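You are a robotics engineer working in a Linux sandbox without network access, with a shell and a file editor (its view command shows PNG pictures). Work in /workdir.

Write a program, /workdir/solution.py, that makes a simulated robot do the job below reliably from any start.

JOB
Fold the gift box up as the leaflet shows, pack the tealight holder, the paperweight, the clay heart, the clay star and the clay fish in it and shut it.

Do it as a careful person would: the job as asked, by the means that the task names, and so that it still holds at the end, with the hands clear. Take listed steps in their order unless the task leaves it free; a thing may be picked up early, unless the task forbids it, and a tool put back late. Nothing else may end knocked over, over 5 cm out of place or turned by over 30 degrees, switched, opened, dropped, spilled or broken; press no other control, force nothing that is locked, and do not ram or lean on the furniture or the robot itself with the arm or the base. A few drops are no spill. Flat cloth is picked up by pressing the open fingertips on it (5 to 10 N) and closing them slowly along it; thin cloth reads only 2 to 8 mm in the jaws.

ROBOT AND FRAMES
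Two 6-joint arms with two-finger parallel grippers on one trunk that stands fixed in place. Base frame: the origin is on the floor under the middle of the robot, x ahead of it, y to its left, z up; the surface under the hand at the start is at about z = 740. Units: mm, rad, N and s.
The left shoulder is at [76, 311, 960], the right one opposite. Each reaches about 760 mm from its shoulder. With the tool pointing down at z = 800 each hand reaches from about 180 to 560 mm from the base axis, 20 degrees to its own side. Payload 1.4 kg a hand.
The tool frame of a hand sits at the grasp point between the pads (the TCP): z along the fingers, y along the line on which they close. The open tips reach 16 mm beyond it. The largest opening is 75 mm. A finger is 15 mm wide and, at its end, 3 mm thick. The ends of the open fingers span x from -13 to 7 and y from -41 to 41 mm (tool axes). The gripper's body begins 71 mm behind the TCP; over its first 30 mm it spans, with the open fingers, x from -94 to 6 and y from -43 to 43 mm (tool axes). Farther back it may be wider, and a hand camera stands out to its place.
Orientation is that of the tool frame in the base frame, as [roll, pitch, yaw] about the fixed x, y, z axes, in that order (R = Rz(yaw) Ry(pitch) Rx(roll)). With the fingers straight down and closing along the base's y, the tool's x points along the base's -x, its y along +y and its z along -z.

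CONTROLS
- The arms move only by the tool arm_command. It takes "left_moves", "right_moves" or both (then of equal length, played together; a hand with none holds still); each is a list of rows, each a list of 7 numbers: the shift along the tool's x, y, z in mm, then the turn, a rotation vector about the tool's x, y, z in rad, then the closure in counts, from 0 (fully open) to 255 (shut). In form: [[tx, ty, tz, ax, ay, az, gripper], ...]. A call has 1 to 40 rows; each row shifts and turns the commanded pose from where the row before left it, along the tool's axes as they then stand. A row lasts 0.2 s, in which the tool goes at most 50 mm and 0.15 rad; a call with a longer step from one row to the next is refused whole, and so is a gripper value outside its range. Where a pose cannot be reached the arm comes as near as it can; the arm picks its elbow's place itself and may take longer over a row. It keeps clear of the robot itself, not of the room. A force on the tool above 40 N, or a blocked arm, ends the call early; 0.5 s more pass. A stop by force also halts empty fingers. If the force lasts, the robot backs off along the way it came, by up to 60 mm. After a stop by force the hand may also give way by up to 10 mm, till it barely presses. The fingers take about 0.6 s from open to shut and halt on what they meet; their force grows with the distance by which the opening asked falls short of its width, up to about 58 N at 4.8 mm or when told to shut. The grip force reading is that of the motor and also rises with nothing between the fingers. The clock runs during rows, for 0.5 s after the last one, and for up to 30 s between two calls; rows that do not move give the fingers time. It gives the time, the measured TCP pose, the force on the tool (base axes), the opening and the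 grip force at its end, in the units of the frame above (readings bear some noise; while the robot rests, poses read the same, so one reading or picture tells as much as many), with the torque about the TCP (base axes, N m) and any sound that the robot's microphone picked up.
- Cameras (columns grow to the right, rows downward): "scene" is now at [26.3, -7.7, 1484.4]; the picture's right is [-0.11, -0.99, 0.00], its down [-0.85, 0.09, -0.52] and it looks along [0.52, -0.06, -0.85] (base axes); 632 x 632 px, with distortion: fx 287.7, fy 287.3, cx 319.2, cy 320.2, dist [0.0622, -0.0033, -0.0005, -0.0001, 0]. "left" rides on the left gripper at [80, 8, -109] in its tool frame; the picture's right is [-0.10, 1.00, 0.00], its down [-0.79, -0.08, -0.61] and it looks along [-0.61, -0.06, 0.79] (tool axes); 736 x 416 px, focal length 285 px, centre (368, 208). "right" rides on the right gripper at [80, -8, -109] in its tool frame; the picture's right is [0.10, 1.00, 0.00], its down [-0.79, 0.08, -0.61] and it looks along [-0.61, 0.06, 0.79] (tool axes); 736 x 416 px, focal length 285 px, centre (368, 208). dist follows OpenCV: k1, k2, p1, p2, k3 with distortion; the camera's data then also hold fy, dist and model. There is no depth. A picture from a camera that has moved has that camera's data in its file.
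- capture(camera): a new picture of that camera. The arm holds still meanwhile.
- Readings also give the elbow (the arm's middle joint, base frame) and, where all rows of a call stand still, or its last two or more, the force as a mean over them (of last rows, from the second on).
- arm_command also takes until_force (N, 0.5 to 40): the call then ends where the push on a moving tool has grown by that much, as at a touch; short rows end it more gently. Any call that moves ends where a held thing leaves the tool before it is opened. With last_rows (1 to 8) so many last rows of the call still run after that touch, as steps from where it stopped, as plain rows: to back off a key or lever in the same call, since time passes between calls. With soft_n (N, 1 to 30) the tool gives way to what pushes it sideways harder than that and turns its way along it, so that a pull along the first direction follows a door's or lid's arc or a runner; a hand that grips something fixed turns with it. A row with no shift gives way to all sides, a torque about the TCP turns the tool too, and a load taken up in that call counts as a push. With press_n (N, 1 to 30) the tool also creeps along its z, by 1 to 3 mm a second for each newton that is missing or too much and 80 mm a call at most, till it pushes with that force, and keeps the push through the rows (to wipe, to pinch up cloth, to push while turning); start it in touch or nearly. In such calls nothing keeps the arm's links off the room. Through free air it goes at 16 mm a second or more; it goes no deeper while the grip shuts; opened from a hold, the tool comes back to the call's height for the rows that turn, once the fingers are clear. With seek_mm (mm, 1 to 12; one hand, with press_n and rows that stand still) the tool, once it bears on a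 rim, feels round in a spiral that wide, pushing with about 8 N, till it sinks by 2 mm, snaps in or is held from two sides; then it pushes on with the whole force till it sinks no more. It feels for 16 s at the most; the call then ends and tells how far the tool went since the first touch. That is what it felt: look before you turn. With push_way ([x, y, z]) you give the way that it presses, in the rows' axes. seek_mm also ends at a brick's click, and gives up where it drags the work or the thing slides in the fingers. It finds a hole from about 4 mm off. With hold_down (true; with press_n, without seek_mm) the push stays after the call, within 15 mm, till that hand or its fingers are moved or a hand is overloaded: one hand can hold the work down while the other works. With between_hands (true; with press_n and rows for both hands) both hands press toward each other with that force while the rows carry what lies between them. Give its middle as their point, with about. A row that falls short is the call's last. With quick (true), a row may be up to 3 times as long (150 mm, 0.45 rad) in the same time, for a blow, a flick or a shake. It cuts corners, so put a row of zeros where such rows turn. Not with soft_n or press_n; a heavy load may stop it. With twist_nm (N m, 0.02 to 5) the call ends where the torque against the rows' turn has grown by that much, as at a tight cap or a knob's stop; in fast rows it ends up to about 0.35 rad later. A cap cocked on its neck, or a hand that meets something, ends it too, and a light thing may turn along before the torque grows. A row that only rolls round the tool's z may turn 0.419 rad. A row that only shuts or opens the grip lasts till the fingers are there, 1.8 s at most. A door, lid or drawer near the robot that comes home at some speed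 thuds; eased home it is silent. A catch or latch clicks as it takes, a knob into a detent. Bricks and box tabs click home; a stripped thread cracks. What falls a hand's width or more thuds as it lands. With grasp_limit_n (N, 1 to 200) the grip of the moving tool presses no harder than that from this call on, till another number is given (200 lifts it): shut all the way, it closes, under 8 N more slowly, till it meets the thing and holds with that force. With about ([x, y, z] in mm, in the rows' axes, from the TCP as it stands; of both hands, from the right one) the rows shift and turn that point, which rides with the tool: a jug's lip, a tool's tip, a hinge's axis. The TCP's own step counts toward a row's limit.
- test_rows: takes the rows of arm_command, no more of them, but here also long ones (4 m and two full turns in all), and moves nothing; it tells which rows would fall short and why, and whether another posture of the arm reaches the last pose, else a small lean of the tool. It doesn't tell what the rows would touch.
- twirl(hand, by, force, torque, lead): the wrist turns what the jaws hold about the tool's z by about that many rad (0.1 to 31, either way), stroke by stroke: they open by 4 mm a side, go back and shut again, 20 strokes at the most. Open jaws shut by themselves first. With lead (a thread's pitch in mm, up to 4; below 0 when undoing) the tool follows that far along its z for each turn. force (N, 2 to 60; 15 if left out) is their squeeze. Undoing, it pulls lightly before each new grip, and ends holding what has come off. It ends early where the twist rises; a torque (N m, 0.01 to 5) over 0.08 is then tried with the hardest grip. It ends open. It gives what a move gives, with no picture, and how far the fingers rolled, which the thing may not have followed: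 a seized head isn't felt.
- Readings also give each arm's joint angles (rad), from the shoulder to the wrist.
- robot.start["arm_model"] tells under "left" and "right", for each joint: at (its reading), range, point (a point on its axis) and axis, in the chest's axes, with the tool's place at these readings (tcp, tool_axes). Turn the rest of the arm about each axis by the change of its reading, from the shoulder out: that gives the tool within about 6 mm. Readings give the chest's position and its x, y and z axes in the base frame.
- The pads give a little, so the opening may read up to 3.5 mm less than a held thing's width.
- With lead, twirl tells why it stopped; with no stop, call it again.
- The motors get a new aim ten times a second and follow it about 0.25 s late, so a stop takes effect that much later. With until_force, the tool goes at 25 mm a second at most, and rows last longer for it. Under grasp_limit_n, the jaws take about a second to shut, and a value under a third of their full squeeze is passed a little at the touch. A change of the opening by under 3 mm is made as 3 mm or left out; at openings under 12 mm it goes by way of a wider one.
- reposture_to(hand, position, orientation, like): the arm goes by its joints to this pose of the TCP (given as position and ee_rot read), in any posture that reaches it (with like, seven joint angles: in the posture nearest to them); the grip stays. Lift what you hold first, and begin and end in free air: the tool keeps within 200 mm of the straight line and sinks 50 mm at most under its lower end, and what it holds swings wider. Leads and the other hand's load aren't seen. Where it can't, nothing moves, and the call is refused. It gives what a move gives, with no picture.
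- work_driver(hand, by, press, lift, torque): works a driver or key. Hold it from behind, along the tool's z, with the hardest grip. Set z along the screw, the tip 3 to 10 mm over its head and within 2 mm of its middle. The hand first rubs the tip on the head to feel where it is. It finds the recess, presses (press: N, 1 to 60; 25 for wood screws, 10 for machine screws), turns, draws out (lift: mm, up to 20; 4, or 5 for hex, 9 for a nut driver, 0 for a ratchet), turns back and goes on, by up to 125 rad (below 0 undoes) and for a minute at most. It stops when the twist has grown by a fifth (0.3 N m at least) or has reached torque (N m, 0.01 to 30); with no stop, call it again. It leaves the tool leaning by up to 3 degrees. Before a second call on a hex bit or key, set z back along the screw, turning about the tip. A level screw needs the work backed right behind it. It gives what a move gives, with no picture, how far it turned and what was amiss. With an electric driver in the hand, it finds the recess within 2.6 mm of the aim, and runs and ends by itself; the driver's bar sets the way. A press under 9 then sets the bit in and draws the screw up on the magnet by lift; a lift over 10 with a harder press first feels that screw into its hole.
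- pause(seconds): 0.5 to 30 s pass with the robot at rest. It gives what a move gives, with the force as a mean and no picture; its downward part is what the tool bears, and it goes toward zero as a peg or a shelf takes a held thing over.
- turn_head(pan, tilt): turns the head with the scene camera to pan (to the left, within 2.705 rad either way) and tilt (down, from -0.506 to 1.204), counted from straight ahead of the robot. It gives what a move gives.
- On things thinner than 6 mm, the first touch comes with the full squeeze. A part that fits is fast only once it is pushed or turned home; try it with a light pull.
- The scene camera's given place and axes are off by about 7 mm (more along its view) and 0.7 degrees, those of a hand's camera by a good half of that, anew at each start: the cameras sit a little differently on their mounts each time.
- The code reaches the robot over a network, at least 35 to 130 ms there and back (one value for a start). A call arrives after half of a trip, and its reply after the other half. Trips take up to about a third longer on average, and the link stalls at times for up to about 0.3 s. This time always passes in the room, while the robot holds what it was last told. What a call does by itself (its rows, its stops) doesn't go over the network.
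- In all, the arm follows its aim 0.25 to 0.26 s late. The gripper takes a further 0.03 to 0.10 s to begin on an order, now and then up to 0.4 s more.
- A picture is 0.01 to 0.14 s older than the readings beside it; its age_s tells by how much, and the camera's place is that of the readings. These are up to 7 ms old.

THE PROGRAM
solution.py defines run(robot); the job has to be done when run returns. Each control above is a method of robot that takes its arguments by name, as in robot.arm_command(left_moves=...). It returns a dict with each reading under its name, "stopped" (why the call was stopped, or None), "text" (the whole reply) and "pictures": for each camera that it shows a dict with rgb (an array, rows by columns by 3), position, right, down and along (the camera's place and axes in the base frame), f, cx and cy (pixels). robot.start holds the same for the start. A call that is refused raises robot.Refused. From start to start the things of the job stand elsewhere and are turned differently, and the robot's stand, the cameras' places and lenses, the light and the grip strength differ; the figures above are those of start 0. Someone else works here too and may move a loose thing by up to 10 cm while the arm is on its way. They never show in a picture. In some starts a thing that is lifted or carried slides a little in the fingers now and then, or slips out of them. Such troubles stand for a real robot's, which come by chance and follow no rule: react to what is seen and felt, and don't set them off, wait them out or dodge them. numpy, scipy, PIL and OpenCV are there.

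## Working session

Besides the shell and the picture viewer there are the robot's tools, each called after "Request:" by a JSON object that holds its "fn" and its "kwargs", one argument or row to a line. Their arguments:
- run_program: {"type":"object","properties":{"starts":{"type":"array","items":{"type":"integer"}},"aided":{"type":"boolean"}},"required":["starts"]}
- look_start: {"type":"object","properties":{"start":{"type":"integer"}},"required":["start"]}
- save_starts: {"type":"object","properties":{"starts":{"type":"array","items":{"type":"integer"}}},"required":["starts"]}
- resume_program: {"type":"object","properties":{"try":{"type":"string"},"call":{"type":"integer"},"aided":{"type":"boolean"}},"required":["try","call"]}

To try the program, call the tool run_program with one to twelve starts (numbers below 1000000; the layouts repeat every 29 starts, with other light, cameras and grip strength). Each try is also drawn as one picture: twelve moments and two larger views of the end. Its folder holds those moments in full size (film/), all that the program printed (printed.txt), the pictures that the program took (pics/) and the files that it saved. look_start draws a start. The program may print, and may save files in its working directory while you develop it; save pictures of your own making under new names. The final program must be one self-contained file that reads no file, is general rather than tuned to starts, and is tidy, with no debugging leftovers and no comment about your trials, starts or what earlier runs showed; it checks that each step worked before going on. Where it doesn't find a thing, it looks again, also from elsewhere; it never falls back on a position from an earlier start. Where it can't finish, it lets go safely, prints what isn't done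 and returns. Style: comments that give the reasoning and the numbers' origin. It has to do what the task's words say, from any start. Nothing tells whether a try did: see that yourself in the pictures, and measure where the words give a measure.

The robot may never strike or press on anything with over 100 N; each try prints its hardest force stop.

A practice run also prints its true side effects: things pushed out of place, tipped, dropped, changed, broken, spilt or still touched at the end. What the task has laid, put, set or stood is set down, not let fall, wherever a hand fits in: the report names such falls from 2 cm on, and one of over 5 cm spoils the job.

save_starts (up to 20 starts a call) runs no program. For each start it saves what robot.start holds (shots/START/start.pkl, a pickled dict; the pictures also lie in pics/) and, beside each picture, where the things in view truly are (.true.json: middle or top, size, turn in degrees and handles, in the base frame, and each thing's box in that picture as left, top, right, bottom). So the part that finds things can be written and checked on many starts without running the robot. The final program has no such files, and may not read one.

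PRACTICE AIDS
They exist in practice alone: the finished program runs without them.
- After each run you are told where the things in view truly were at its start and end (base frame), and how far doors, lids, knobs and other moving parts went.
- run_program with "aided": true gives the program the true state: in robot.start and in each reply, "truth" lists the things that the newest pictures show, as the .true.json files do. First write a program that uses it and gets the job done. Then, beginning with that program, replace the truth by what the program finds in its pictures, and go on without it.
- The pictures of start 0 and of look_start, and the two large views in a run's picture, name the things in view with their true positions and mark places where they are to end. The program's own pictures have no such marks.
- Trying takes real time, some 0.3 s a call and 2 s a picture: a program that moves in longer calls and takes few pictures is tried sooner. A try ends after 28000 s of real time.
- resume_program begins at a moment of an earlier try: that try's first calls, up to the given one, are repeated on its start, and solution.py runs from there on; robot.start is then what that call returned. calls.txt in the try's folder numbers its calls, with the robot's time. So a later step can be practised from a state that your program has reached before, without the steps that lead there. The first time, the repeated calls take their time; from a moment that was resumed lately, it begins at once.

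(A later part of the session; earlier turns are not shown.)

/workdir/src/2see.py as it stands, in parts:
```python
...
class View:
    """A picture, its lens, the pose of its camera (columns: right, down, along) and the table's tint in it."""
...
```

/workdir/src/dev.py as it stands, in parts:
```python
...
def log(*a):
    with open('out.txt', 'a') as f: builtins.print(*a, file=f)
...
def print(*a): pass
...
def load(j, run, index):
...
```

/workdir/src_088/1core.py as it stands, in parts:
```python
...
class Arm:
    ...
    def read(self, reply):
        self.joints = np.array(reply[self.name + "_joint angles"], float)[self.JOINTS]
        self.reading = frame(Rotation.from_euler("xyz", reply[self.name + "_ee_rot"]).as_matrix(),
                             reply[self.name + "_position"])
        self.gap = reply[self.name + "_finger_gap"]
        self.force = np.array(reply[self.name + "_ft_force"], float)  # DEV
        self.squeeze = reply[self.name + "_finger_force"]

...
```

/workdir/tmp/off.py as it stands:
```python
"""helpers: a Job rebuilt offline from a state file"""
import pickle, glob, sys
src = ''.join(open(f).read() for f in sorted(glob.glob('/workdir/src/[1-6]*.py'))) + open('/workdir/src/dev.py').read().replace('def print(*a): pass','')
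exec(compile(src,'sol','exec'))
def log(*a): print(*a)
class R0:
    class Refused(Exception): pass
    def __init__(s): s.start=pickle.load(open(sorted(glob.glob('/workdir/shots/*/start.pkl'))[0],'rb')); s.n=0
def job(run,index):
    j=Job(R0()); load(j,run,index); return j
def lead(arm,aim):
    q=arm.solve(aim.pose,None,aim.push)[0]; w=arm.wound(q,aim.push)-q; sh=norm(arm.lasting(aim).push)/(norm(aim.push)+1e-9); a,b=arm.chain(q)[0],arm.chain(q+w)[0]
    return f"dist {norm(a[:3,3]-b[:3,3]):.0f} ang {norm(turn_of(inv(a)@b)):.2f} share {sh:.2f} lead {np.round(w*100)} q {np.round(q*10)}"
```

View /workdir/tmp/a.png

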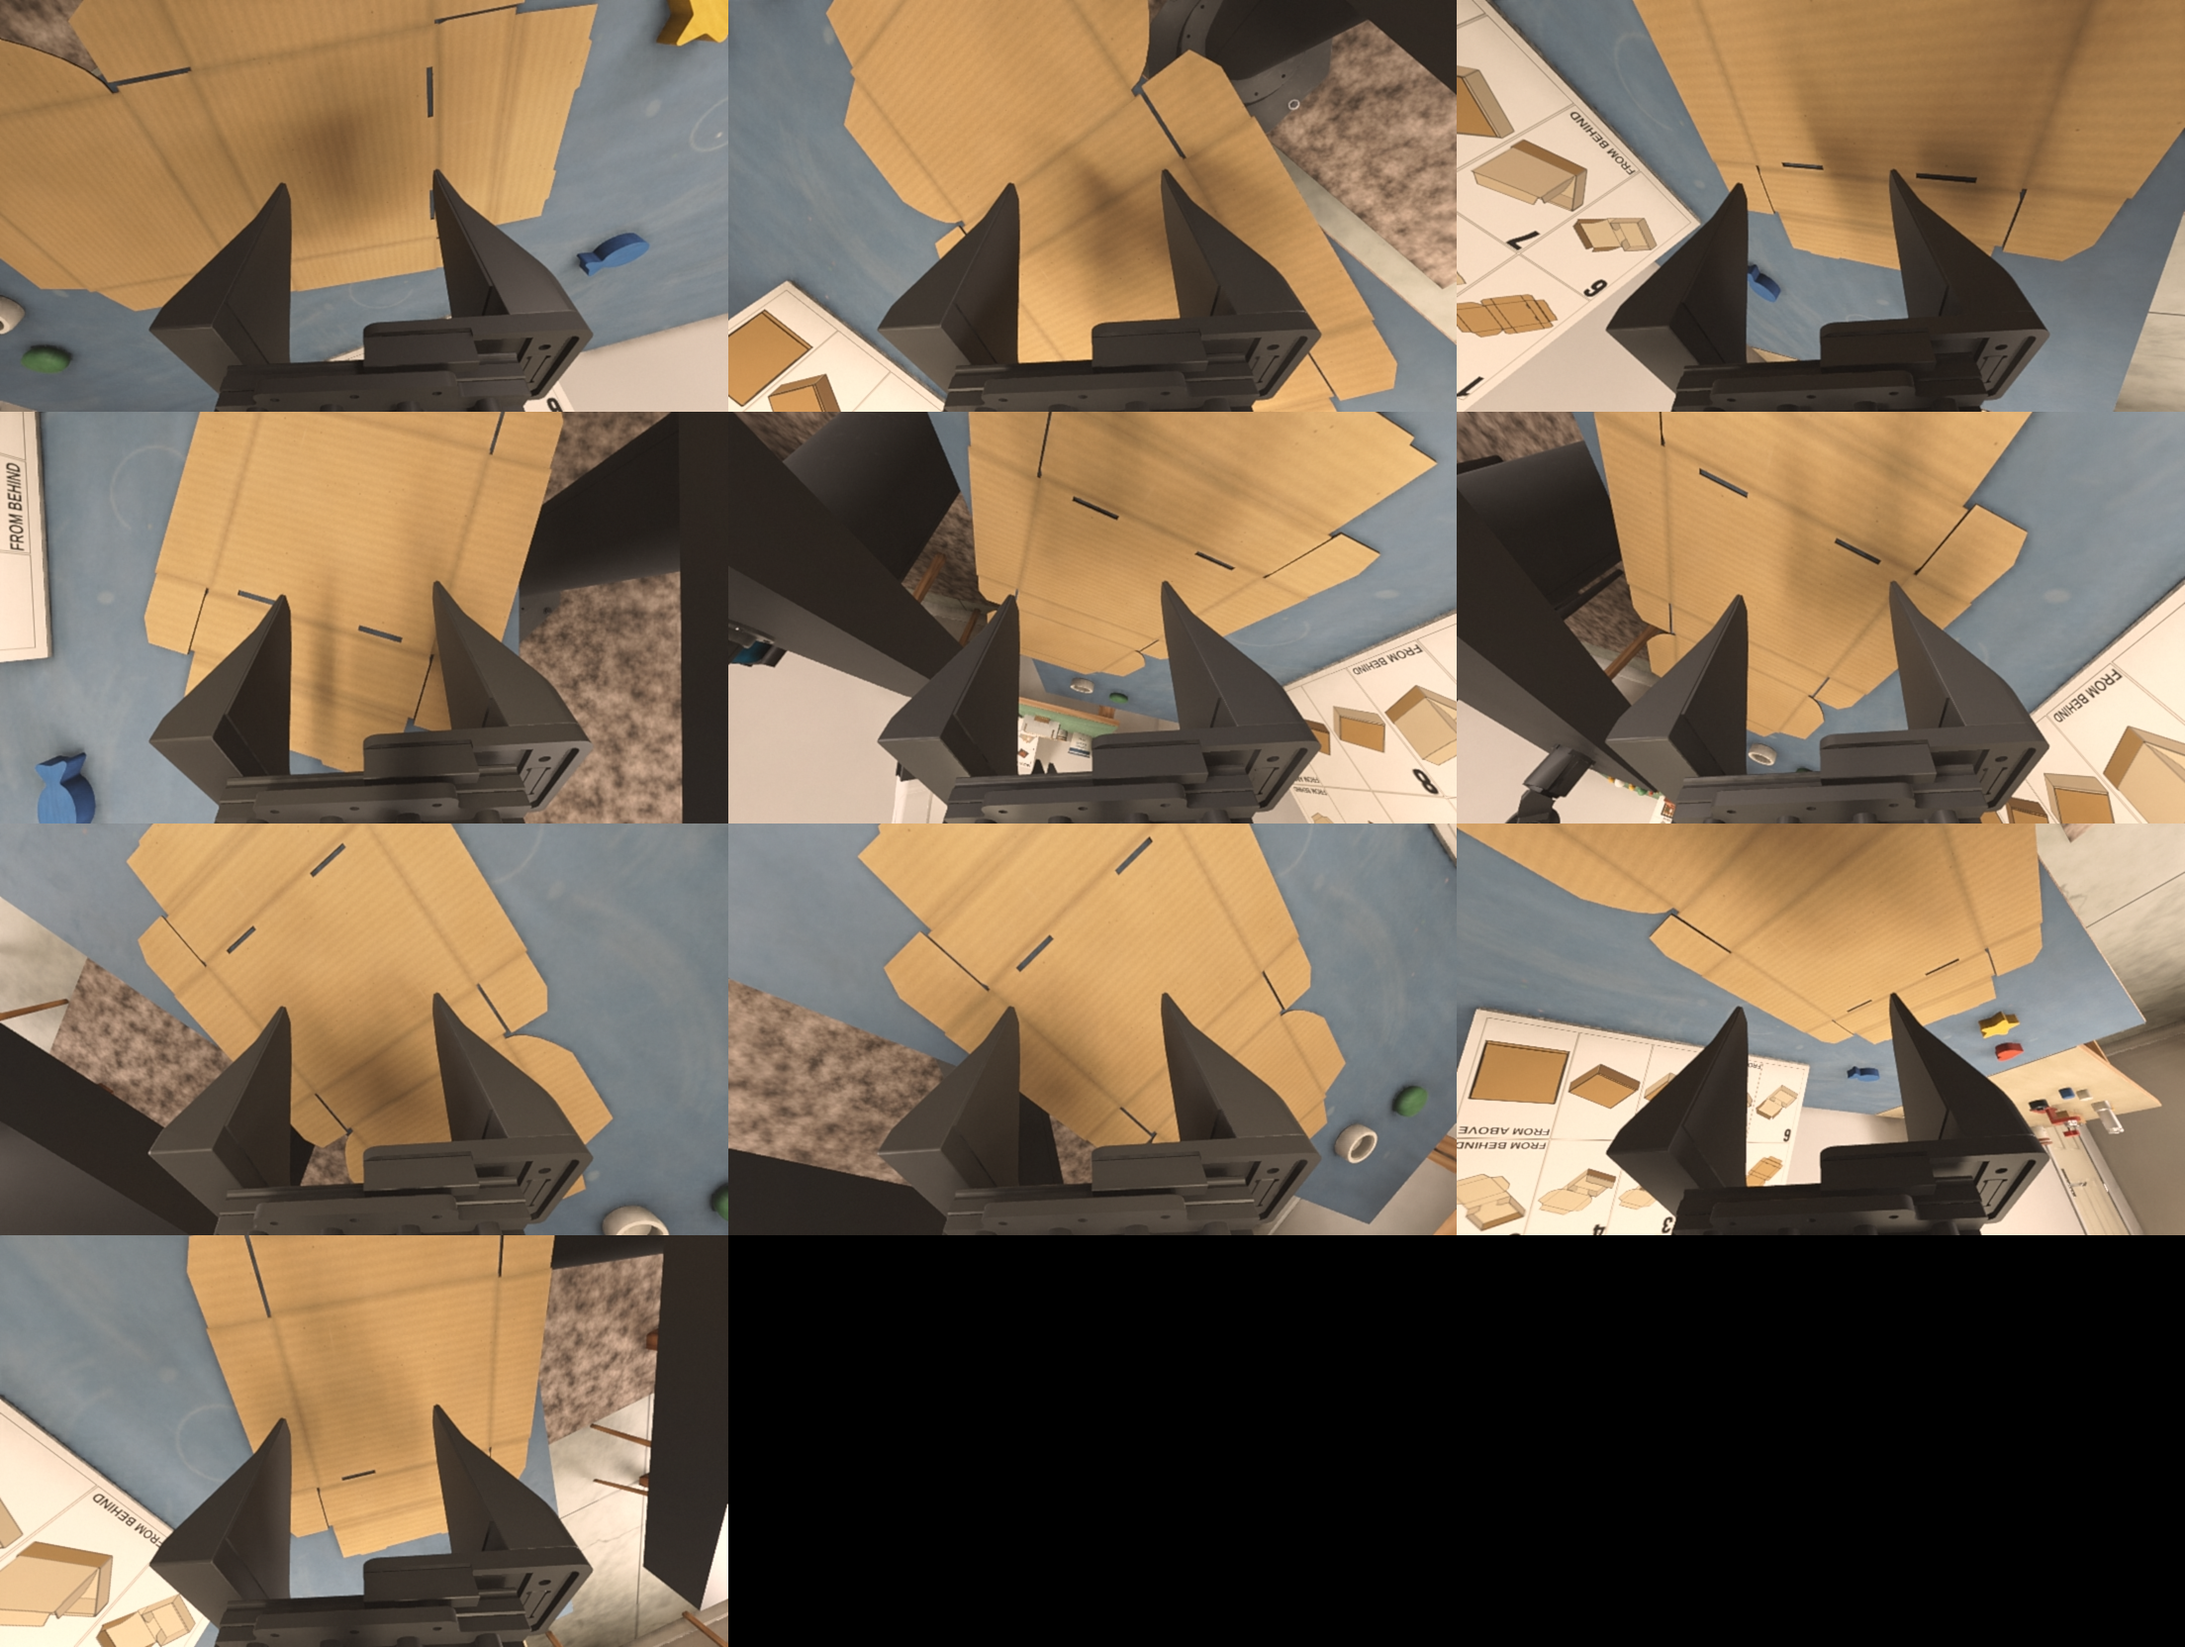

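```bash
cd /workdir; cat > tmp/c1.py <<'E'
exec(open('tmp/off.py').read())
L=pickle.load(open('runs/092_start356/log.pkl','rb'))
for cam,state,reply in L:
    t=reply.get('truth')
    b=[x for x in t if 'box' in x.get('name','')] if t else None
    v=View(reply['pictures'][cam])
    w=v.warmth
    print(cam, np.percentile(w,[1,5,15,50,80]).round(3), [{k:x[k] for k in x if k in('middle','top','turn')} for x in b] if b else None)
E
python3 tmp/c1.py; cat src/dev.py; cat src/7main.py
```

```text
scene [-0.1 -0.1  0.   0.   0.1] [{}, {'top': [371.0, 60.0, 743.0]}, {}, {}, {}, {}, {}, {}, {}, {}, {}]
left [-0.1 -0.  -0.   0.2  0.3] [{}, {'top': [371.0, 60.0, 743.0]}, {}, {}, {}, {}, {}, {}, {}, {}, {}]
left [-0.  -0.  -0.   0.2  0.3] [{}, {'top': [371.0, 60.0, 743.0]}, {}, {}, {}, {}, {}, {}, {}, {}, {}]
left [-0.  -0.  -0.   0.1  0.3] [{}, {'top': [371.0, 60.0, 743.0]}, {}, {}, {}, {}, {}, {}, {}, {}, {}]
left [-0.1 -0.  -0.   0.1  0.3] [{}, {'top': [371.0, 60.0, 743.0]}, {}, {}, {}, {}, {}, {}, {}, {}, {}]
left [-0.  -0.   0.1  0.1  0.3] [{}, {'top': [371.0, 60.0, 743.0]}, {}, {}, {}, {}, {}, {}, {}, {}, {}]
left [-0.  -0.  -0.   0.1  0.3] [{}, {'top': [371.0, 60.0, 743.0]}, {}, {}, {}, {}, {}, {}, {}, {}, {}]
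left [-0.  -0.  -0.   0.1  0.3] [{}, {'top': [371.0, 60.0, 743.0]}, {}, {}, {}, {}, {}, {}, {}, {}, {}]
left [-0.  -0.  -0.   0.1  0.3] [{}, {'top': [371.0, 60.0, 743.0]}, {}, {}, {}, {}, {}, {}, {}, {}, {}]
left [-0.  -0.  -0.   0.1  0.3] [{}, {'top': [371.0, 60.0, 743.0]}, {}, {}, {}, {}, {}, {}, {}, {}, {}]
left [-0.  -0.  -0.   0.1  0.3] [{}, {'top': [371.0, 60.0, 743.0]}, {}, {}, {}, {}, {}, {}, {}, {}, {}]


import pickle, glob, os, builtins, time, traceback
np.set_printoptions(precision=1, suppress=True, linewidth=170)
LOG = []
def log(*a):
    with open('out.txt', 'a') as f: builtins.print(*a, file=f)
LONG = {'right side': 'near side', 'left side': 'far side', 'right front ear': 'near front ear', 'left front ear': 'far front ear', 'right back ear': 'near back ear', 'left back ear': 'far back ear', 'front wall': 'front', 'wall top': 'top', 'inner wall': 'inner', 'back wall': 'back', 'lid': 'lid', 'lid flap': 'flap', 'right lid wing': 'near wing', 'left lid wing': 'far wing'}
def print(*a): pass
def ab(n): return ''.join(w[0] for w in n.split()) if ' ' in n else n
def th_of(reply): return {t['name']: t for t in reply.get('truth', [])}
def ang(reply): return {LONG[k[9:]]: t['now'] for k, t in th_of(reply).items() if 'now' in t}
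def keep(j, camera, reply):
    j.shot = reply
    LOG.append((camera, dict(box=j.box, angles=dict(j.angles), cam=j.scene_camera, state={a.name: (a.pose @ a.mount) for a in j.arms.values()}), reply))
def true_box(j, reply):
    b = th_of(reply).get('gift box')
    if not b: return ''
    if not hasattr(j, 'off'): j.off = j.box[:2, 3] - b['centre'][:2]
    return f"err {j.box[:2, 3] - j.off - b['centre'][:2]} {(np.degrees(yaw_of(j.box)) - b['yaw']) % 360 - 180:.1f}" + (f" tilt {b['tilt']}" if b['tilt'] else '')
def true_item(j, name):
    t = th_of(j.shot).get(name)
    return t and hasattr(j, 'off') and f"err {j.items[name].middle[:2] - j.off - t['centre'][:2]}"
def seen(j, loose, misfit):
    A = ang(j.shot)
    log(f" look {j.reply['time']:.0f} box {j.box[:2, 3]} {np.degrees(yaw_of(j.box)):.1f}", true_box(j, j.shot), f"fit {misfit:.3f}", *[f"{ab(n)}={j.angles[n]:.0f}({A.get(n, '')})" for n in loose], 'no:' + ','.join(n[-5:] for n in ITEMS if n not in j.items) if len(j.items) < 5 else '')
def changes(j):
    A = ang(j.reply); old = getattr(j, 'last_ang', {}); j.last_ang = {**old, **A}
    return ' '.join(f"{ab(n)}={v}" for n, v in A.items() if abs(v - old.get(n, 0)) > 1.5)
def note(j, what, arm, aim, extra=None, tilt=False):
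    A = ang(j.reply); old = getattr(j, 'last_ang', {}); j.last_ang = {**old, **A}
    miss = arm.miss(aim) @ j.box[:3, :3]
    if what == 'hover' and norm(miss) < 6: return
    log(f"    {what} {arm.name[0]} miss {miss}", '' if extra is None else f"x {extra @ j.box[:3, :3]}", f"gap {arm.gap} {arm.squeeze}", f"tilt {np.degrees(turn_of(aim.pose[:3, :3] @ arm.pose[:3, :3].T)) @ j.box[:3, :3]}" if tilt else '', *[f"{ab(n)}={v}" for n, v in A.items() if abs(v - old.get(n, 0)) > 1.5], true_box(j, j.reply) if what in ('tuck', 'dwelt', 'met', 'pushed', 'home') else '', f"y {j.box[1, 3]:.0f}" if what in ('tuck', 'home') else '', reach_of(j) if what in ('tuck', 'met') and j.angles['back'] > 20 else '')
def reach_of(j):
    A = j.last_ang; p, on, inn = underside('flap', 0, back=A['back'], lid=A['lid'], flap=A['flap']); d = carry(inv(j.box) @ j.left.pose, tip_of(j.left.pose[:3, :3], j.box[:3, 1], j.left.gap)) - p
    return f"r {d @ on:.0f} in {d @ inn:.1f}"
class Counting:
    def __init__(s, robot): s.r = robot; s.n = 0; s.start = robot.start; s.Refused = robot.Refused
    def __getattr__(s, k):
        f = getattr(s.r, k)
        def g(*a, **kw):
            s.n += 1; return f(*a, **kw)
        return g
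def mark(j, index):
    d = {k: v for k, v in j.__dict__.items() if k not in ('robot', 'reply', 'shot', 'left', 'right', 'arms', 'parked', 'table', 'items')}
    d.update(items={n: tuple(i) for n, i in j.items.items()}, arms={n: a.__dict__ for n, a in j.arms.items()}, parked=[a.name for a in j.parked], table=j.table and {**j.table.__dict__, 'bare': j.table.bare.__dict__}, calls=j.robot.n)
    pickle.dump(d, open(f'state_{index}.pkl', 'wb'))
def load(j, run, index):
    d = pickle.load(open(glob.glob(f'/workdir/runs/{run}*/state_{index}.pkl')[0], 'rb'))
    for n, a in d.pop('arms').items(): j.arms[n].__dict__.update(a)
    j.items = {n: Item(*i) for n, i in d.pop('items').items()}
    j.parked = {j.arms[n] for n in d.pop('parked')}; j.table = Table.__new__(Table); j.table.__dict__.update(d.pop('table')); j.robot.n = d.pop('calls'); j.__dict__.update(d)
    if 'bare' in j.table.__dict__: v = View.__new__(View); v.__dict__.update(j.table.bare); j.table.bare = v
    elif index > 0:
        folder = glob.glob(f'/workdir/runs/{run}*/')[0]
        j.table = Table(View(pickle.load(open(folder + 'log.pkl', 'rb'))[0][2]['pictures']['scene'], j.scene_camera, j.casts['scene']), pickle.load(open(folder + 'state_1.pkl', 'rb'))['box'])
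def run(robot):
    j = Job(Counting(robot)); steps = j.steps(); t0 = time.time()
    if FROM:
        hits = [d for d in glob.glob(f'/workdir/runs/{FROM[0]}*') for m in re.finditer(rf'== {FROM[1]} .*call \d+, (\d+) s', open(d + '/out.txt').read()) if abs(int(m[1]) - robot.start['time']) < 4]
        log('from', hits); load(j, os.path.basename(hits[0]), FROM[1])
    try:
        for index, (name, step) in list(enumerate(steps))[FROM[1] if FROM else 0:UPTO]:
            mark(j, index); log(f"== {index} {name} (call {j.robot.n}, {j.reply['time']:.0f} s, real {time.time() - t0:.0f}, near {getattr(j, 'nearest', 0):.0f})"); j.nearest = 999
            step()
        mark(j, index + 1); log(f"== DONE call {j.robot.n} real {time.time() - t0:.0f}")
    except Exception as e:
        log('== FAILED', repr(e) if isinstance(e, Trouble) else traceback.format_exc()[-900:])
    pickle.dump(LOG, open('log.pkl', 'wb'))


def run(robot):
    job = Job(robot)
    steps = job.steps()
    for index, (name, step) in enumerate(steps):
        try:
            step()
        except Exception as trouble:      # whatever the cause, the hands have to let go
            job.retreat()
            print(f"Gave up: {trouble}. Not done: " + "; ".join(name for name, _ in steps[index:]) + ".")
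            return
    print("The box is folded, packed and shut.")
```

```bash
cd /workdir; cat > tmp/c2.py <<'E'
exec(open('tmp/off.py').read())
np.set_printoptions(precision=3)
rows={}
for f in sorted(glob.glob('runs/0[6-9]*/state_3.pkl')):
    try: d=pickle.load(open(f,'rb'))
    except Exception as e: continue
    st=f.split('start')[1].split('/')[0]
    if 'casts' in d and len(d['casts'])==3: rows[st]=d['casts']
print(len(rows))
for c in ('scene','left','right'):
    a=np.array([r[c] for r in rows.values()])
    print(c, a.mean(0), a.std(0), a.min(0), a.max(0), 'diff', np.sort(a[:,0]-a[:,1]).round(2))
E
python3 tmp/c2.py; ls shots | wc -l; ls shots | head -100 | tr '\n' ' '; grep -n "warmth\|\.brown" src/*.py | grep -v "^src/2see"
```

```text
60
scene [-0.147  0.121] [0.031 0.029] [-0.296  0.066] [-0.078  0.216] diff [-0.51 -0.39 -0.35 -0.33 -0.33 -0.32 -0.32 -0.32 -0.31 -0.31 -0.31 -0.31 -0.3  -0.3  -0.3  -0.29 -0.29 -0.29 -0.28 -0.28 -0.28 -0.28 -0.28 -0.27 -0.27 -0.27 -0.27 -0.26
 -0.26 -0.26 -0.26 -0.26 -0.26 -0.26 -0.26 -0.26 -0.25 -0.25 -0.25 -0.25 -0.25 -0.25 -0.25 -0.24 -0.24 -0.23 -0.23 -0.23 -0.22 -0.22 -0.22 -0.22 -0.21 -0.21 -0.21 -0.21
 -0.2  -0.19 -0.16 -0.15]
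left [-0.148  0.125] [0.03  0.025] [-0.24  0.06] [-0.064  0.176] diff [-0.39 -0.36 -0.35 -0.35 -0.34 -0.34 -0.34 -0.34 -0.32 -0.32 -0.32 -0.31 -0.31 -0.31 -0.3  -0.3  -0.3  -0.3  -0.3  -0.3  -0.3  -0.29 -0.29 -0.29 -0.29 -0.28 -0.28 -0.28
 -0.27 -0.27 -0.27 -0.27 -0.27 -0.27 -0.26 -0.26 -0.26 -0.26 -0.25 -0.25 -0.25 -0.25 -0.25 -0.25 -0.25 -0.24 -0.24 -0.24 -0.24 -0.24 -0.23 -0.23 -0.22 -0.22 -0.2  -0.2
 -0.18 -0.17 -0.17 -0.12]
right [-0.139  0.122] [0.032 0.028] [-0.228  0.055] [-0.04   0.183] diff [-0.37 -0.37 -0.36 -0.34 -0.34 -0.34 -0.32 -0.32 -0.32 -0.32 -0.31 -0.31 -0.31 -0.31 -0.31 -0.3  -0.3  -0.29 -0.29 -0.29 -0.29 -0.28 -0.28 -0.28 -0.28 -0.27 -0.27 -0.27
 -0.27 -0.26 -0.26 -0.26 -0.25 -0.25 -0.25 -0.25 -0.25 -0.25 -0.24 -0.24 -0.24 -0.23 -0.23 -0.23 -0.23 -0.22 -0.22 -0.22 -0.21 -0.21 -0.21 -0.21 -0.2  -0.19 -0.19 -0.19
 -0.17 -0.17 -0.14 -0.09]
49
0 1 10 11 12 13 14 15 16 17 18 19 2 20 21 22 23 24 25 26 27 28 3 4 5 5001 5002 5003 5004 5005 5006 5007 5008 5009 5010 5011 5012 5013 5014 5015 5016 5017 5018 5019 5020 6 7 8 9 
```

```bash
cd /workdir; cat src/1core.py
```

```text
"""Folds the gift box up as its leaflet shows, packs the five items in it and shuts it.

The arms' readings are off by degrees, so each arm first looks at the flat blank from ten sides and fits
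its own errors. The arms are soft and have no force sensor, so a push is made by aiming the joints beyond
the place that the hand is to keep. One hand holds the card down while the other folds; after each fold
and each item the hands go aside, and the scene camera checks the step, which is repeated if need be.

Units are mm, N and, but for joints and turn vectors, degrees. "Near" and "far" are as the robot sees the box.
"""
import re
from collections import namedtuple
from functools import partial
from itertools import product

import cv2
import numpy as np
from scipy.ndimage import maximum_filter1d
from scipy.optimize import least_squares
from scipy.spatial.distance import cdist
from scipy.spatial.transform import Rotation

TABLE = 740.0
HANDS = ("left", "right")
UP = np.array([0, 0, 1.0])
inv, norm = np.linalg.inv, np.linalg.norm


class Trouble(Exception):
    """A step cannot be done or did not go as planned."""


# ---------------------------------------------------------------- geometry

def turn(vector):
    return Rotation.from_rotvec(np.asarray(vector, float)).as_matrix()


def turn_of(matrix):
    return Rotation.from_matrix(matrix[:3, :3]).as_rotvec()


def about(axis, degrees):
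    return turn(np.radians(degrees) * np.eye(3)["xyz".index(axis)])


def frame(axes=np.eye(3), origin=(0, 0, 0)):
    pose = np.eye(4)
    pose[:3, :3] = axes
    pose[:3, 3] = origin
    return pose


def small(x):
    return frame(turn(x[3:6]), x[:3])


def carry(pose, points):
    return np.asarray(points, float) @ pose[:3, :3].T + pose[:3, 3]


def unit(vector):
    vector = np.asarray(vector, float)
    return vector / norm(vector, axis=-1, keepdims=True)


def on_table(x, y, yaw):
    return frame(turn([0, 0, yaw]), [x, y, TABLE])


def yaw_of(pose):
    return np.arctan2(pose[1, 0], pose[0, 0])


def between(a, b, share):
    return frame(a[:3, :3] @ turn(share * turn_of(a[:3, :3].T @ b[:3, :3])),
                 a[:3, 3] + share * (b[:3, 3] - a[:3, 3]))


def stance(facing, lean_x=0.0, lean_y=0.0):
    """Tool axes with the fingers down and the tool's x toward the azimuth `facing`;
    the wrist then leans toward +x and +y by the given degrees."""
    return about("y", lean_x) @ about("x", -lean_y) @ about("z", facing) @ np.diag([1.0, -1.0, -1.0])


# -------------------------------------------------------------------- arms

# The fingertip as the hand cameras show it (tool axes): 11 mm wide, 2.7 mm thick.
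TIP_FRONT, TIP_BACK, TIP_Z, TIP_THICK = 6.5, -4.8, 14.8, 2.7
TIP = np.array([1, 0, TIP_Z])
OPEN = 75.0


def hand_balls(opening):
    """Balls (x, y, z, radius; tool axes) that cover a hand, measured in the other hand's pictures."""
    finger = np.array([(1, 1.5, 9, 6), (-3, 3, -4, 10), (-9, 6, -22, 16), (-10, 14, -44, 18), (-38, 14, -47, 17),
                       (-8, 16, -62, 18), (-41, 16, -62, 18), (-74, 16, -62, 18)]) + [0, opening / 2, 0, 0]
    body = [(x, y, -76, 21) for x in (-76, -44, -12) for y in (-25, 25)] \
        + [(-44, 0, z, 34) for z in (-105, -135, -165, -195)] \
        + [(x, 0, -122, 9) for x in (5, 25, 45, 65)] + [(87, 0, -121, 23)]
    return np.vstack([finger, finger * [1, -1, 1, 1], body])


def apart(a, b):
    """The least distance between two sets of balls."""
    return (cdist(a[:, :3], b[:, :3]) - a[:, 3:] - b[:, 3]).min(initial=999)


# One row's aim: the tool's true pose, the opening, and the push (N, and N mm about the TCP).
Aim = namedtuple("Aim", "pose opening push", defaults=(None, np.zeros(6)))


class Arm:
    """One arm: the maker's kinematics, and corrections fitted to the hand camera's pictures."""

    JOINTS = [0, 1, 3, 4, 5, 6]      # the third reading belongs to no joint
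    # Expected size of each correction: joint zeros, base shift and turn, camera
    # shift and turn, sag per N m of gravity, and play.
    SPREAD = np.r_[.02, .015, .015, .06, .04, .05, [12] * 3, [.012] * 3, [3] * 3, [.005] * 3,
                   .0001, .0006, .0006, .0015, .0015, .0001, [.001] * 6]
    STIFFNESS = np.array([80, 80, 80, 10, 10, 10.])      # N m a rad, from pressing on the table
    USUAL = np.r_[[0] * 18, 0, .0004, .0004, .0036, .0022, 0, 0, 0, 0, .002, .002, 0]

    def __init__(self, start, name):
        self.name = name
        self.side = 1 if name == "left" else -1
        model = start["arm_model"][name]
        chest = frame(np.array(start["chest axes"]).T, start["chest position"])
        self.at, self.limits, points, axes = (np.array(model[key], float)[self.JOINTS]
                                              for key in ("at", "range", "point", "axis"))
        self.limits[2, 0] = .42      # with a straighter elbow the arm lags by centimetres and seconds
        self.points, self.axes = carry(chest, points), unit(axes) @ chest[:3, :3].T
        self.tool = chest @ frame(turn(turn_of(np.array(model["tool_axes"]).T)), model["tcp"])
        s = self.side
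        self.given_mount = frame(turn(turn_of(np.array([[-.0975 * s, -.787, -.6092],
                                                        [.9952, -.0771 * s, -.0596 * s],
                                                        [0, -.6121, .7907]]))), [80.15, 7.8 * s, -109.3])
        self.fix = self.USUAL.copy()
        self.read(start)
        self.settle()
        self.opening = self.gap

    def read(self, reply):
        self.joints = np.array(reply[self.name + "_joint angles"], float)[self.JOINTS]
        self.reading = frame(Rotation.from_euler("xyz", reply[self.name + "_ee_rot"]).as_matrix(),
                             reply[self.name + "_position"])
        self.gap = reply[self.name + "_finger_gap"]
        self.force = np.array(reply[self.name + "_ft_force"], float)  # DEV
        self.squeeze = reply[self.name + "_finger_force"]

    def settle(self, push=np.zeros(6)):
        """Takes the arm's aim to be where it is, with that push."""
        self.push = push
        self.aim, self.aim_joints = self.pose, self.joints
        self.command = self.chain(self.wound(self.joints, push))[0] @ inv(self.chain(self.joints)[0]) @ self.reading

    def chain(self, joints):
        """The tool's pose by the maker's model, with each joint's place and axis."""
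        pose, points, axes = np.eye(4), [], []
        for point, axis, r in zip(self.points, self.axes, turn(self.axes * (joints - self.at)[:, None])):
            points.append(pose[:3, :3] @ point + pose[:3, 3])
            axes.append(pose[:3, :3] @ axis)
            pose = pose @ frame(r, point - r @ point)
        return pose @ self.tool, np.array(points), np.array(axes)

    def gravity(self, joints, push=np.zeros(6)):
        """The load on each joint (N m): gravity, from rough link masses, less the tool's push."""
        tool, p, axes = self.chain(joints)
        centres = np.array([p[0], (p[1] + p[2]) / 2, (p[2] + p[3]) / 2, p[4], p[5], (p[5] + tool[:3, 3]) / 2])
        weights = np.triu(np.tile(9.81e-3 * np.array([0, 1.4, 1.0, .45, .4, .7]), (6, 1)))
        levers = weights @ centres - weights.sum(1)[:, None] * p
        return levers[:, 0] * axes[:, 1] - levers[:, 1] * axes[:, 0] \
            - (np.cross(axes, tool[:3, 3] - p) @ push[:3] + axes @ push[3:]) / 1000

    def bend(self, joints, fix, torque=None):
        torque = self.gravity(joints) if torque is None else torque
        return fix[:6] + fix[18:24] * torque + fix[24:30] * np.tanh(torque / .1)

    def seat(self, fix):
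        return frame(origin=self.points[0]) @ small(fix[6:12]) @ frame(origin=-self.points[0])

    def true_pose(self, joints, fix=None, torque=None):
        fix = self.fix if fix is None else fix
        return self.seat(fix) @ self.chain(joints + self.bend(joints, fix, torque))[0]

    @property
    def pose(self):
        """Where the tool truly is. The pose reading is finer than the joint readings."""
        return self.true_pose(self.joints, torque=self.gravity(self.joints, self.push)) \
            @ inv(self.chain(self.joints)[0]) @ self.reading

    @property
    def mount(self):
        return self.given_mount @ small(self.fix[12:18])

    def solve(self, goal, seed=None, push=np.zeros(6)):
        """Joint readings at which the tool truly is at goal, and by how many mm they miss it."""
        joints = np.array([0, .8, 1.3, .8, 1.57, 0]) if seed is None else seed.copy()
        goal = inv(self.seat(self.fix)) @ goal
        for step in range(50):
            if step < 3 or step % 4 == 0:
                bend = self.bend(joints, self.fix, self.gravity(joints, push))
            tool, points, axes = self.chain(joints + bend)
            miss = np.r_[goal[:3, 3] - tool[:3, 3], 200 * turn_of(goal[:3, :3] @ tool[:3, :3].T)]
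            if norm(miss) < .03:
                break
            slope = np.vstack([np.cross(axes, tool[:3, 3] - points).T, 200 * axes.T])
            change = np.linalg.solve(slope.T @ slope + (10 + miss @ miss / 2) * np.eye(6), slope.T @ miss)
            joints = np.clip(joints + change, *self.limits.T)
        return joints, norm(miss)

    def wound(self, joints, push):
        """The joints' aims at which the soft arm gives that push."""
        tool, points, axes = self.chain(joints)
        return joints + (np.cross(axes, tool[:3, 3] - points) @ push[:3] + axes @ push[3:]) / 1000 / self.STIFFNESS

    def lasting(self, aim, joints=None):
        """The Aim with as much of its push as a call may end on. An arm that ends more than
        50 mm, and 3.3 mm for each newton, off its command counts as blocked."""
        if not aim.push.any():
            return aim
        joints = self.solve(aim.pose, joints, aim.push)[0]
        lead = norm((self.chain(self.wound(joints, aim.push))[0] - self.chain(joints)[0])[:3, 3])
        return aim._replace(push=aim.push * 40 / max(40, lead - 3.2 * norm(aim.push[:3])))

    def make_up(self, extra, aim, most, plane):
        """The further push (N), at most `most`, that makes up what the fingertips miss of an aim.
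        Both count only in a plane, given as the matrix that projects onto it."""
        tool, points, axes = self.chain(self.joints)
        levers = np.cross(axes, carry(tool, TIP) - points) @ plane
        give = levers.T @ (levers / (1000 * self.STIFFNESS[:, None]))      # mm a newton
        extra = extra + .8 * np.linalg.solve(give + np.eye(3), plane @ self.miss(aim))
        return extra * min(1, most / (norm(extra) + 1e-9))

    def miss(self, aim):
        return carry(aim.pose, TIP) - carry(self.pose, TIP)

    def balls(self, joints, opening, push=None):
        """Balls that cover the hand, the wrist and the forearm. With a push, they lie where the robot
        reckons the arm to be when it keeps its arms apart: by the maker's model, at the joints' aims."""
        fix = self.fix if push is None else 0 * self.fix
        tool, p, _ = self.chain(joints + self.bend(joints, fix) if push is None else self.wound(joints, push))
        hand = hand_balls(opening)
        arm = [p[2] + s * (p[3] - p[2]) for s in np.linspace(0, 1, 7)] + [p[4], (p[3] + p[4]) / 2]
        centres = carry(self.seat(fix), np.vstack([carry(tool, hand[:, :3]), arm]))
        return np.c_[centres, np.r_[hand[:, 3], [50] * 9]]

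    def off_front(self, joints):
        """The robot keeps even an open hand off its own front, which is at x = 157 up to z = 915."""
        hand = hand_balls(OPEN)
        x, _, z = carry(self.chain(joints)[0], hand[:, :3]).T - hand[:, 3]
        return np.maximum(x - 157, z - 915).min()

    def room(self, joints):
        """By how many mm a posture keeps off the joints' limits, a stretched elbow and the robot's front."""
        limits = np.minimum(joints - self.limits[:, 0], self.limits[:, 1] - joints) * [100, 100, 45, 100, 100, 100]
        return min(*limits, self.off_front(joints))


def pushing(aim, extra):
    """The Aim with a further push at the fingertips."""
    return aim._replace(push=aim.push + np.r_[extra, np.cross(aim.pose[:3, :3] @ TIP, extra)])


def closure(opening):
    return float(np.clip(255 * (1 - opening / OPEN), 0, 255))


class Rig:
    """Moves the hands through true poses and keeps the readings."""

    def __init__(self, robot):
        self.robot = robot
        self.arms = {name: Arm(robot.start, name) for name in HANDS}
        self.left, self.right = self.arms["left"], self.arms["right"]
        self.reply = robot.start
        self.unsure = set()      # the arms whose command a stop has changed
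        self.clicked = False

    def other(self, arm):
        return self.left if arm is self.right else self.right

    def take(self, reply):
        self.reply = reply
        self.clicked |= bool(re.search("heard:.*click", reply["text"]))
        for arm in self.arms.values():
            arm.read(reply)
        odd = [l for l in reply["text"].split("\n") if not l.startswith(("time", "left_", "right_", "chest", "head", "left joints", "right joints", "stops so", "stopped in"))]  # DEV
        for a in self.arms.values():  # DEV
            if reply["stopped"] or norm((a.command - a.reading)[:3, 3]) > 47 + 3.3 * norm(a.push[:3]): log("  lead", a.name, round(norm((a.command - a.reading)[:3, 3])), a.push[:3], a.force)  # DEV
        if odd or reply["stopped"]: log("  !!", reply["time"], reply["stopped"], odd)  # DEV

    def rows(self, aims):
        """The rows that take each arm to its Aim. The robot allows 50 mm and 0.15 rad a row."""
        goals, rows = {}, []
        for arm, aim in aims.items():
            arm.aim, arm.opening, arm.push = aim
            if (miss := arm.solve(arm.aim, arm.aim_joints, arm.push)[1]) > 1: log("  !! miss", arm.name, round(miss, 1), arm.aim_joints.round(2))  # DEV
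            arm.aim_joints = arm.solve(arm.aim, arm.aim_joints, arm.push)[0]
            goals[arm] = arm.chain(arm.wound(arm.aim_joints, arm.push))[0]
        near = apart(*[a.balls(a.aim_joints, a.opening) for a in self.arms.values()]); self.nearest = min(near, getattr(self, "nearest", 999))  # DEV
        ways = [inv(arm.command) @ goal for arm, goal in goals.items()]
        for left in range(int(max(max(norm(way[:3, 3]) / 49, norm(turn_of(way)) / .148) for way in ways)) + 1, 0, -1):
            rows.append({})
            for arm, goal in goals.items():
                way = inv(arm.command) @ goal
                row = np.r_[way[:3, 3], turn_of(way)] / left
                arm.command = arm.command @ small(row)
                rows[-1][arm.name + "_moves"] = [*row.tolist(), closure(arm.opening)]
        return rows

    def play(self, tracks, carrying=False, **options):
        """Runs lists of Aims together, one list an arm."""
        steps = [{arm: track[min(index, len(track) - 1)] for arm, track in tracks.items()}
                 for index in range(max(map(len, tracks.values())))]
        rows = [(index, row) for index, aims in enumerate(steps) for row in self.rows(aims)]
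        for first in range(0, len(rows), 40):
            part = [row for _, row in rows[first:first + 40]]
            self.take(self.robot.arm_command(**{key: [row[key] for row in part] for key in part[0]}, **options))
            stopped = self.reply["stopped"] or ""
            if not stopped and "out of reach" not in self.reply["text"]:
                continue
            row = re.search(r"row (\d+)", stopped or self.reply["text"].split("out of reach")[1])
            index = rows[min(first + int(row.group(1) if row else 1), len(rows)) - 1][0]
            wanted = {arm: Aim(arm.aim, arm.opening, arm.push) for arm in self.arms.values()} | steps[index]
            # A stop makes both hands' commands the measured poses; a row that falls short keeps its push.
            for arm in self.arms.values() if stopped else tracks:
                arm.settle(wanted[arm].push * (not stopped))
                self.unsure.add(arm)
            if carrying or "left the tool" not in stopped:
                raise Trouble(stopped or "a pose was out of reach")
            # Card that yields between the jaws counts as a lost load, so the pushes are built up again.
            self.play({arm: self.track(arm, aim, 9) for arm, aim in wanted.items()}, **options)
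            return self.play({arm: [aims[arm] for aims in steps[index:]] for arm in tracks}, **options)

    @staticmethod
    def track(arm, goals, step=25.0):
        """Rows of at most `step` mm, and a third as many newtons, from the arm's aim through Aims."""
        rows, last = [], Aim(arm.aim, arm.opening, arm.push)
        goals = goals if isinstance(goals, list) else [goals]
        for goal in goals[:-1] + [arm.lasting(goals[-1])]:
            goal = goal._replace(opening=last.opening) if goal.opening is None else goal
            way = inv(last.pose) @ goal.pose
            count = int(np.ceil(max(.5, norm(way[:3, 3]) / step, norm(goal.push[:3] - last.push[:3]) / (step / 3),
                                    norm(turn_of(way)) / min(.13, step / 100))))
            rows += [Aim(between(last.pose, goal.pose, s), goal.opening, last.push + s * (goal.push - last.push))
                     for s in np.arange(1, count + 1) / count]
            last = goal
        return rows

    def move(self, arm, goals, step=25.0, **options):
        self.play({arm: self.track(arm, goals, step)}, **options)

    def steer(self, arm, aims, most, crease, step=8):
        """Goes through pushing Aims. The card never resists quite as foreseen, so what the fingertips
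        miss across the crease is made up by a further push of at most `most` N."""
        extra, across = np.zeros(3), np.eye(3) - np.outer(crease, crease)
        for aim in aims:
            for _ in range(3):
                self.move(arm, pushing(aim, extra), step)
                note(self, "steer", arm, aim, extra)  # DEV
                spent, extra = norm(extra) > most - .1, arm.make_up(extra, aim, most, across)
                if spent or norm(across @ arm.miss(aim)) < 6:
                    break

    def wait(self, seconds):
        self.take(self.robot.pause(seconds=seconds))

    def picture(self, camera):
        """A hand swings on after a move, more than the readings show; its picture is taken once it is still."""
        for _ in range(6) if camera in self.arms else ():
            before = self.arms[camera].reading
            self.wait(.5)
            if norm((self.arms[camera].reading - before)[:3, 3]) < 1:
                break
        reply = self.robot.capture(camera=camera)
        keep(self, camera, reply)  # DEV
        return reply["pictures"][camera]
```

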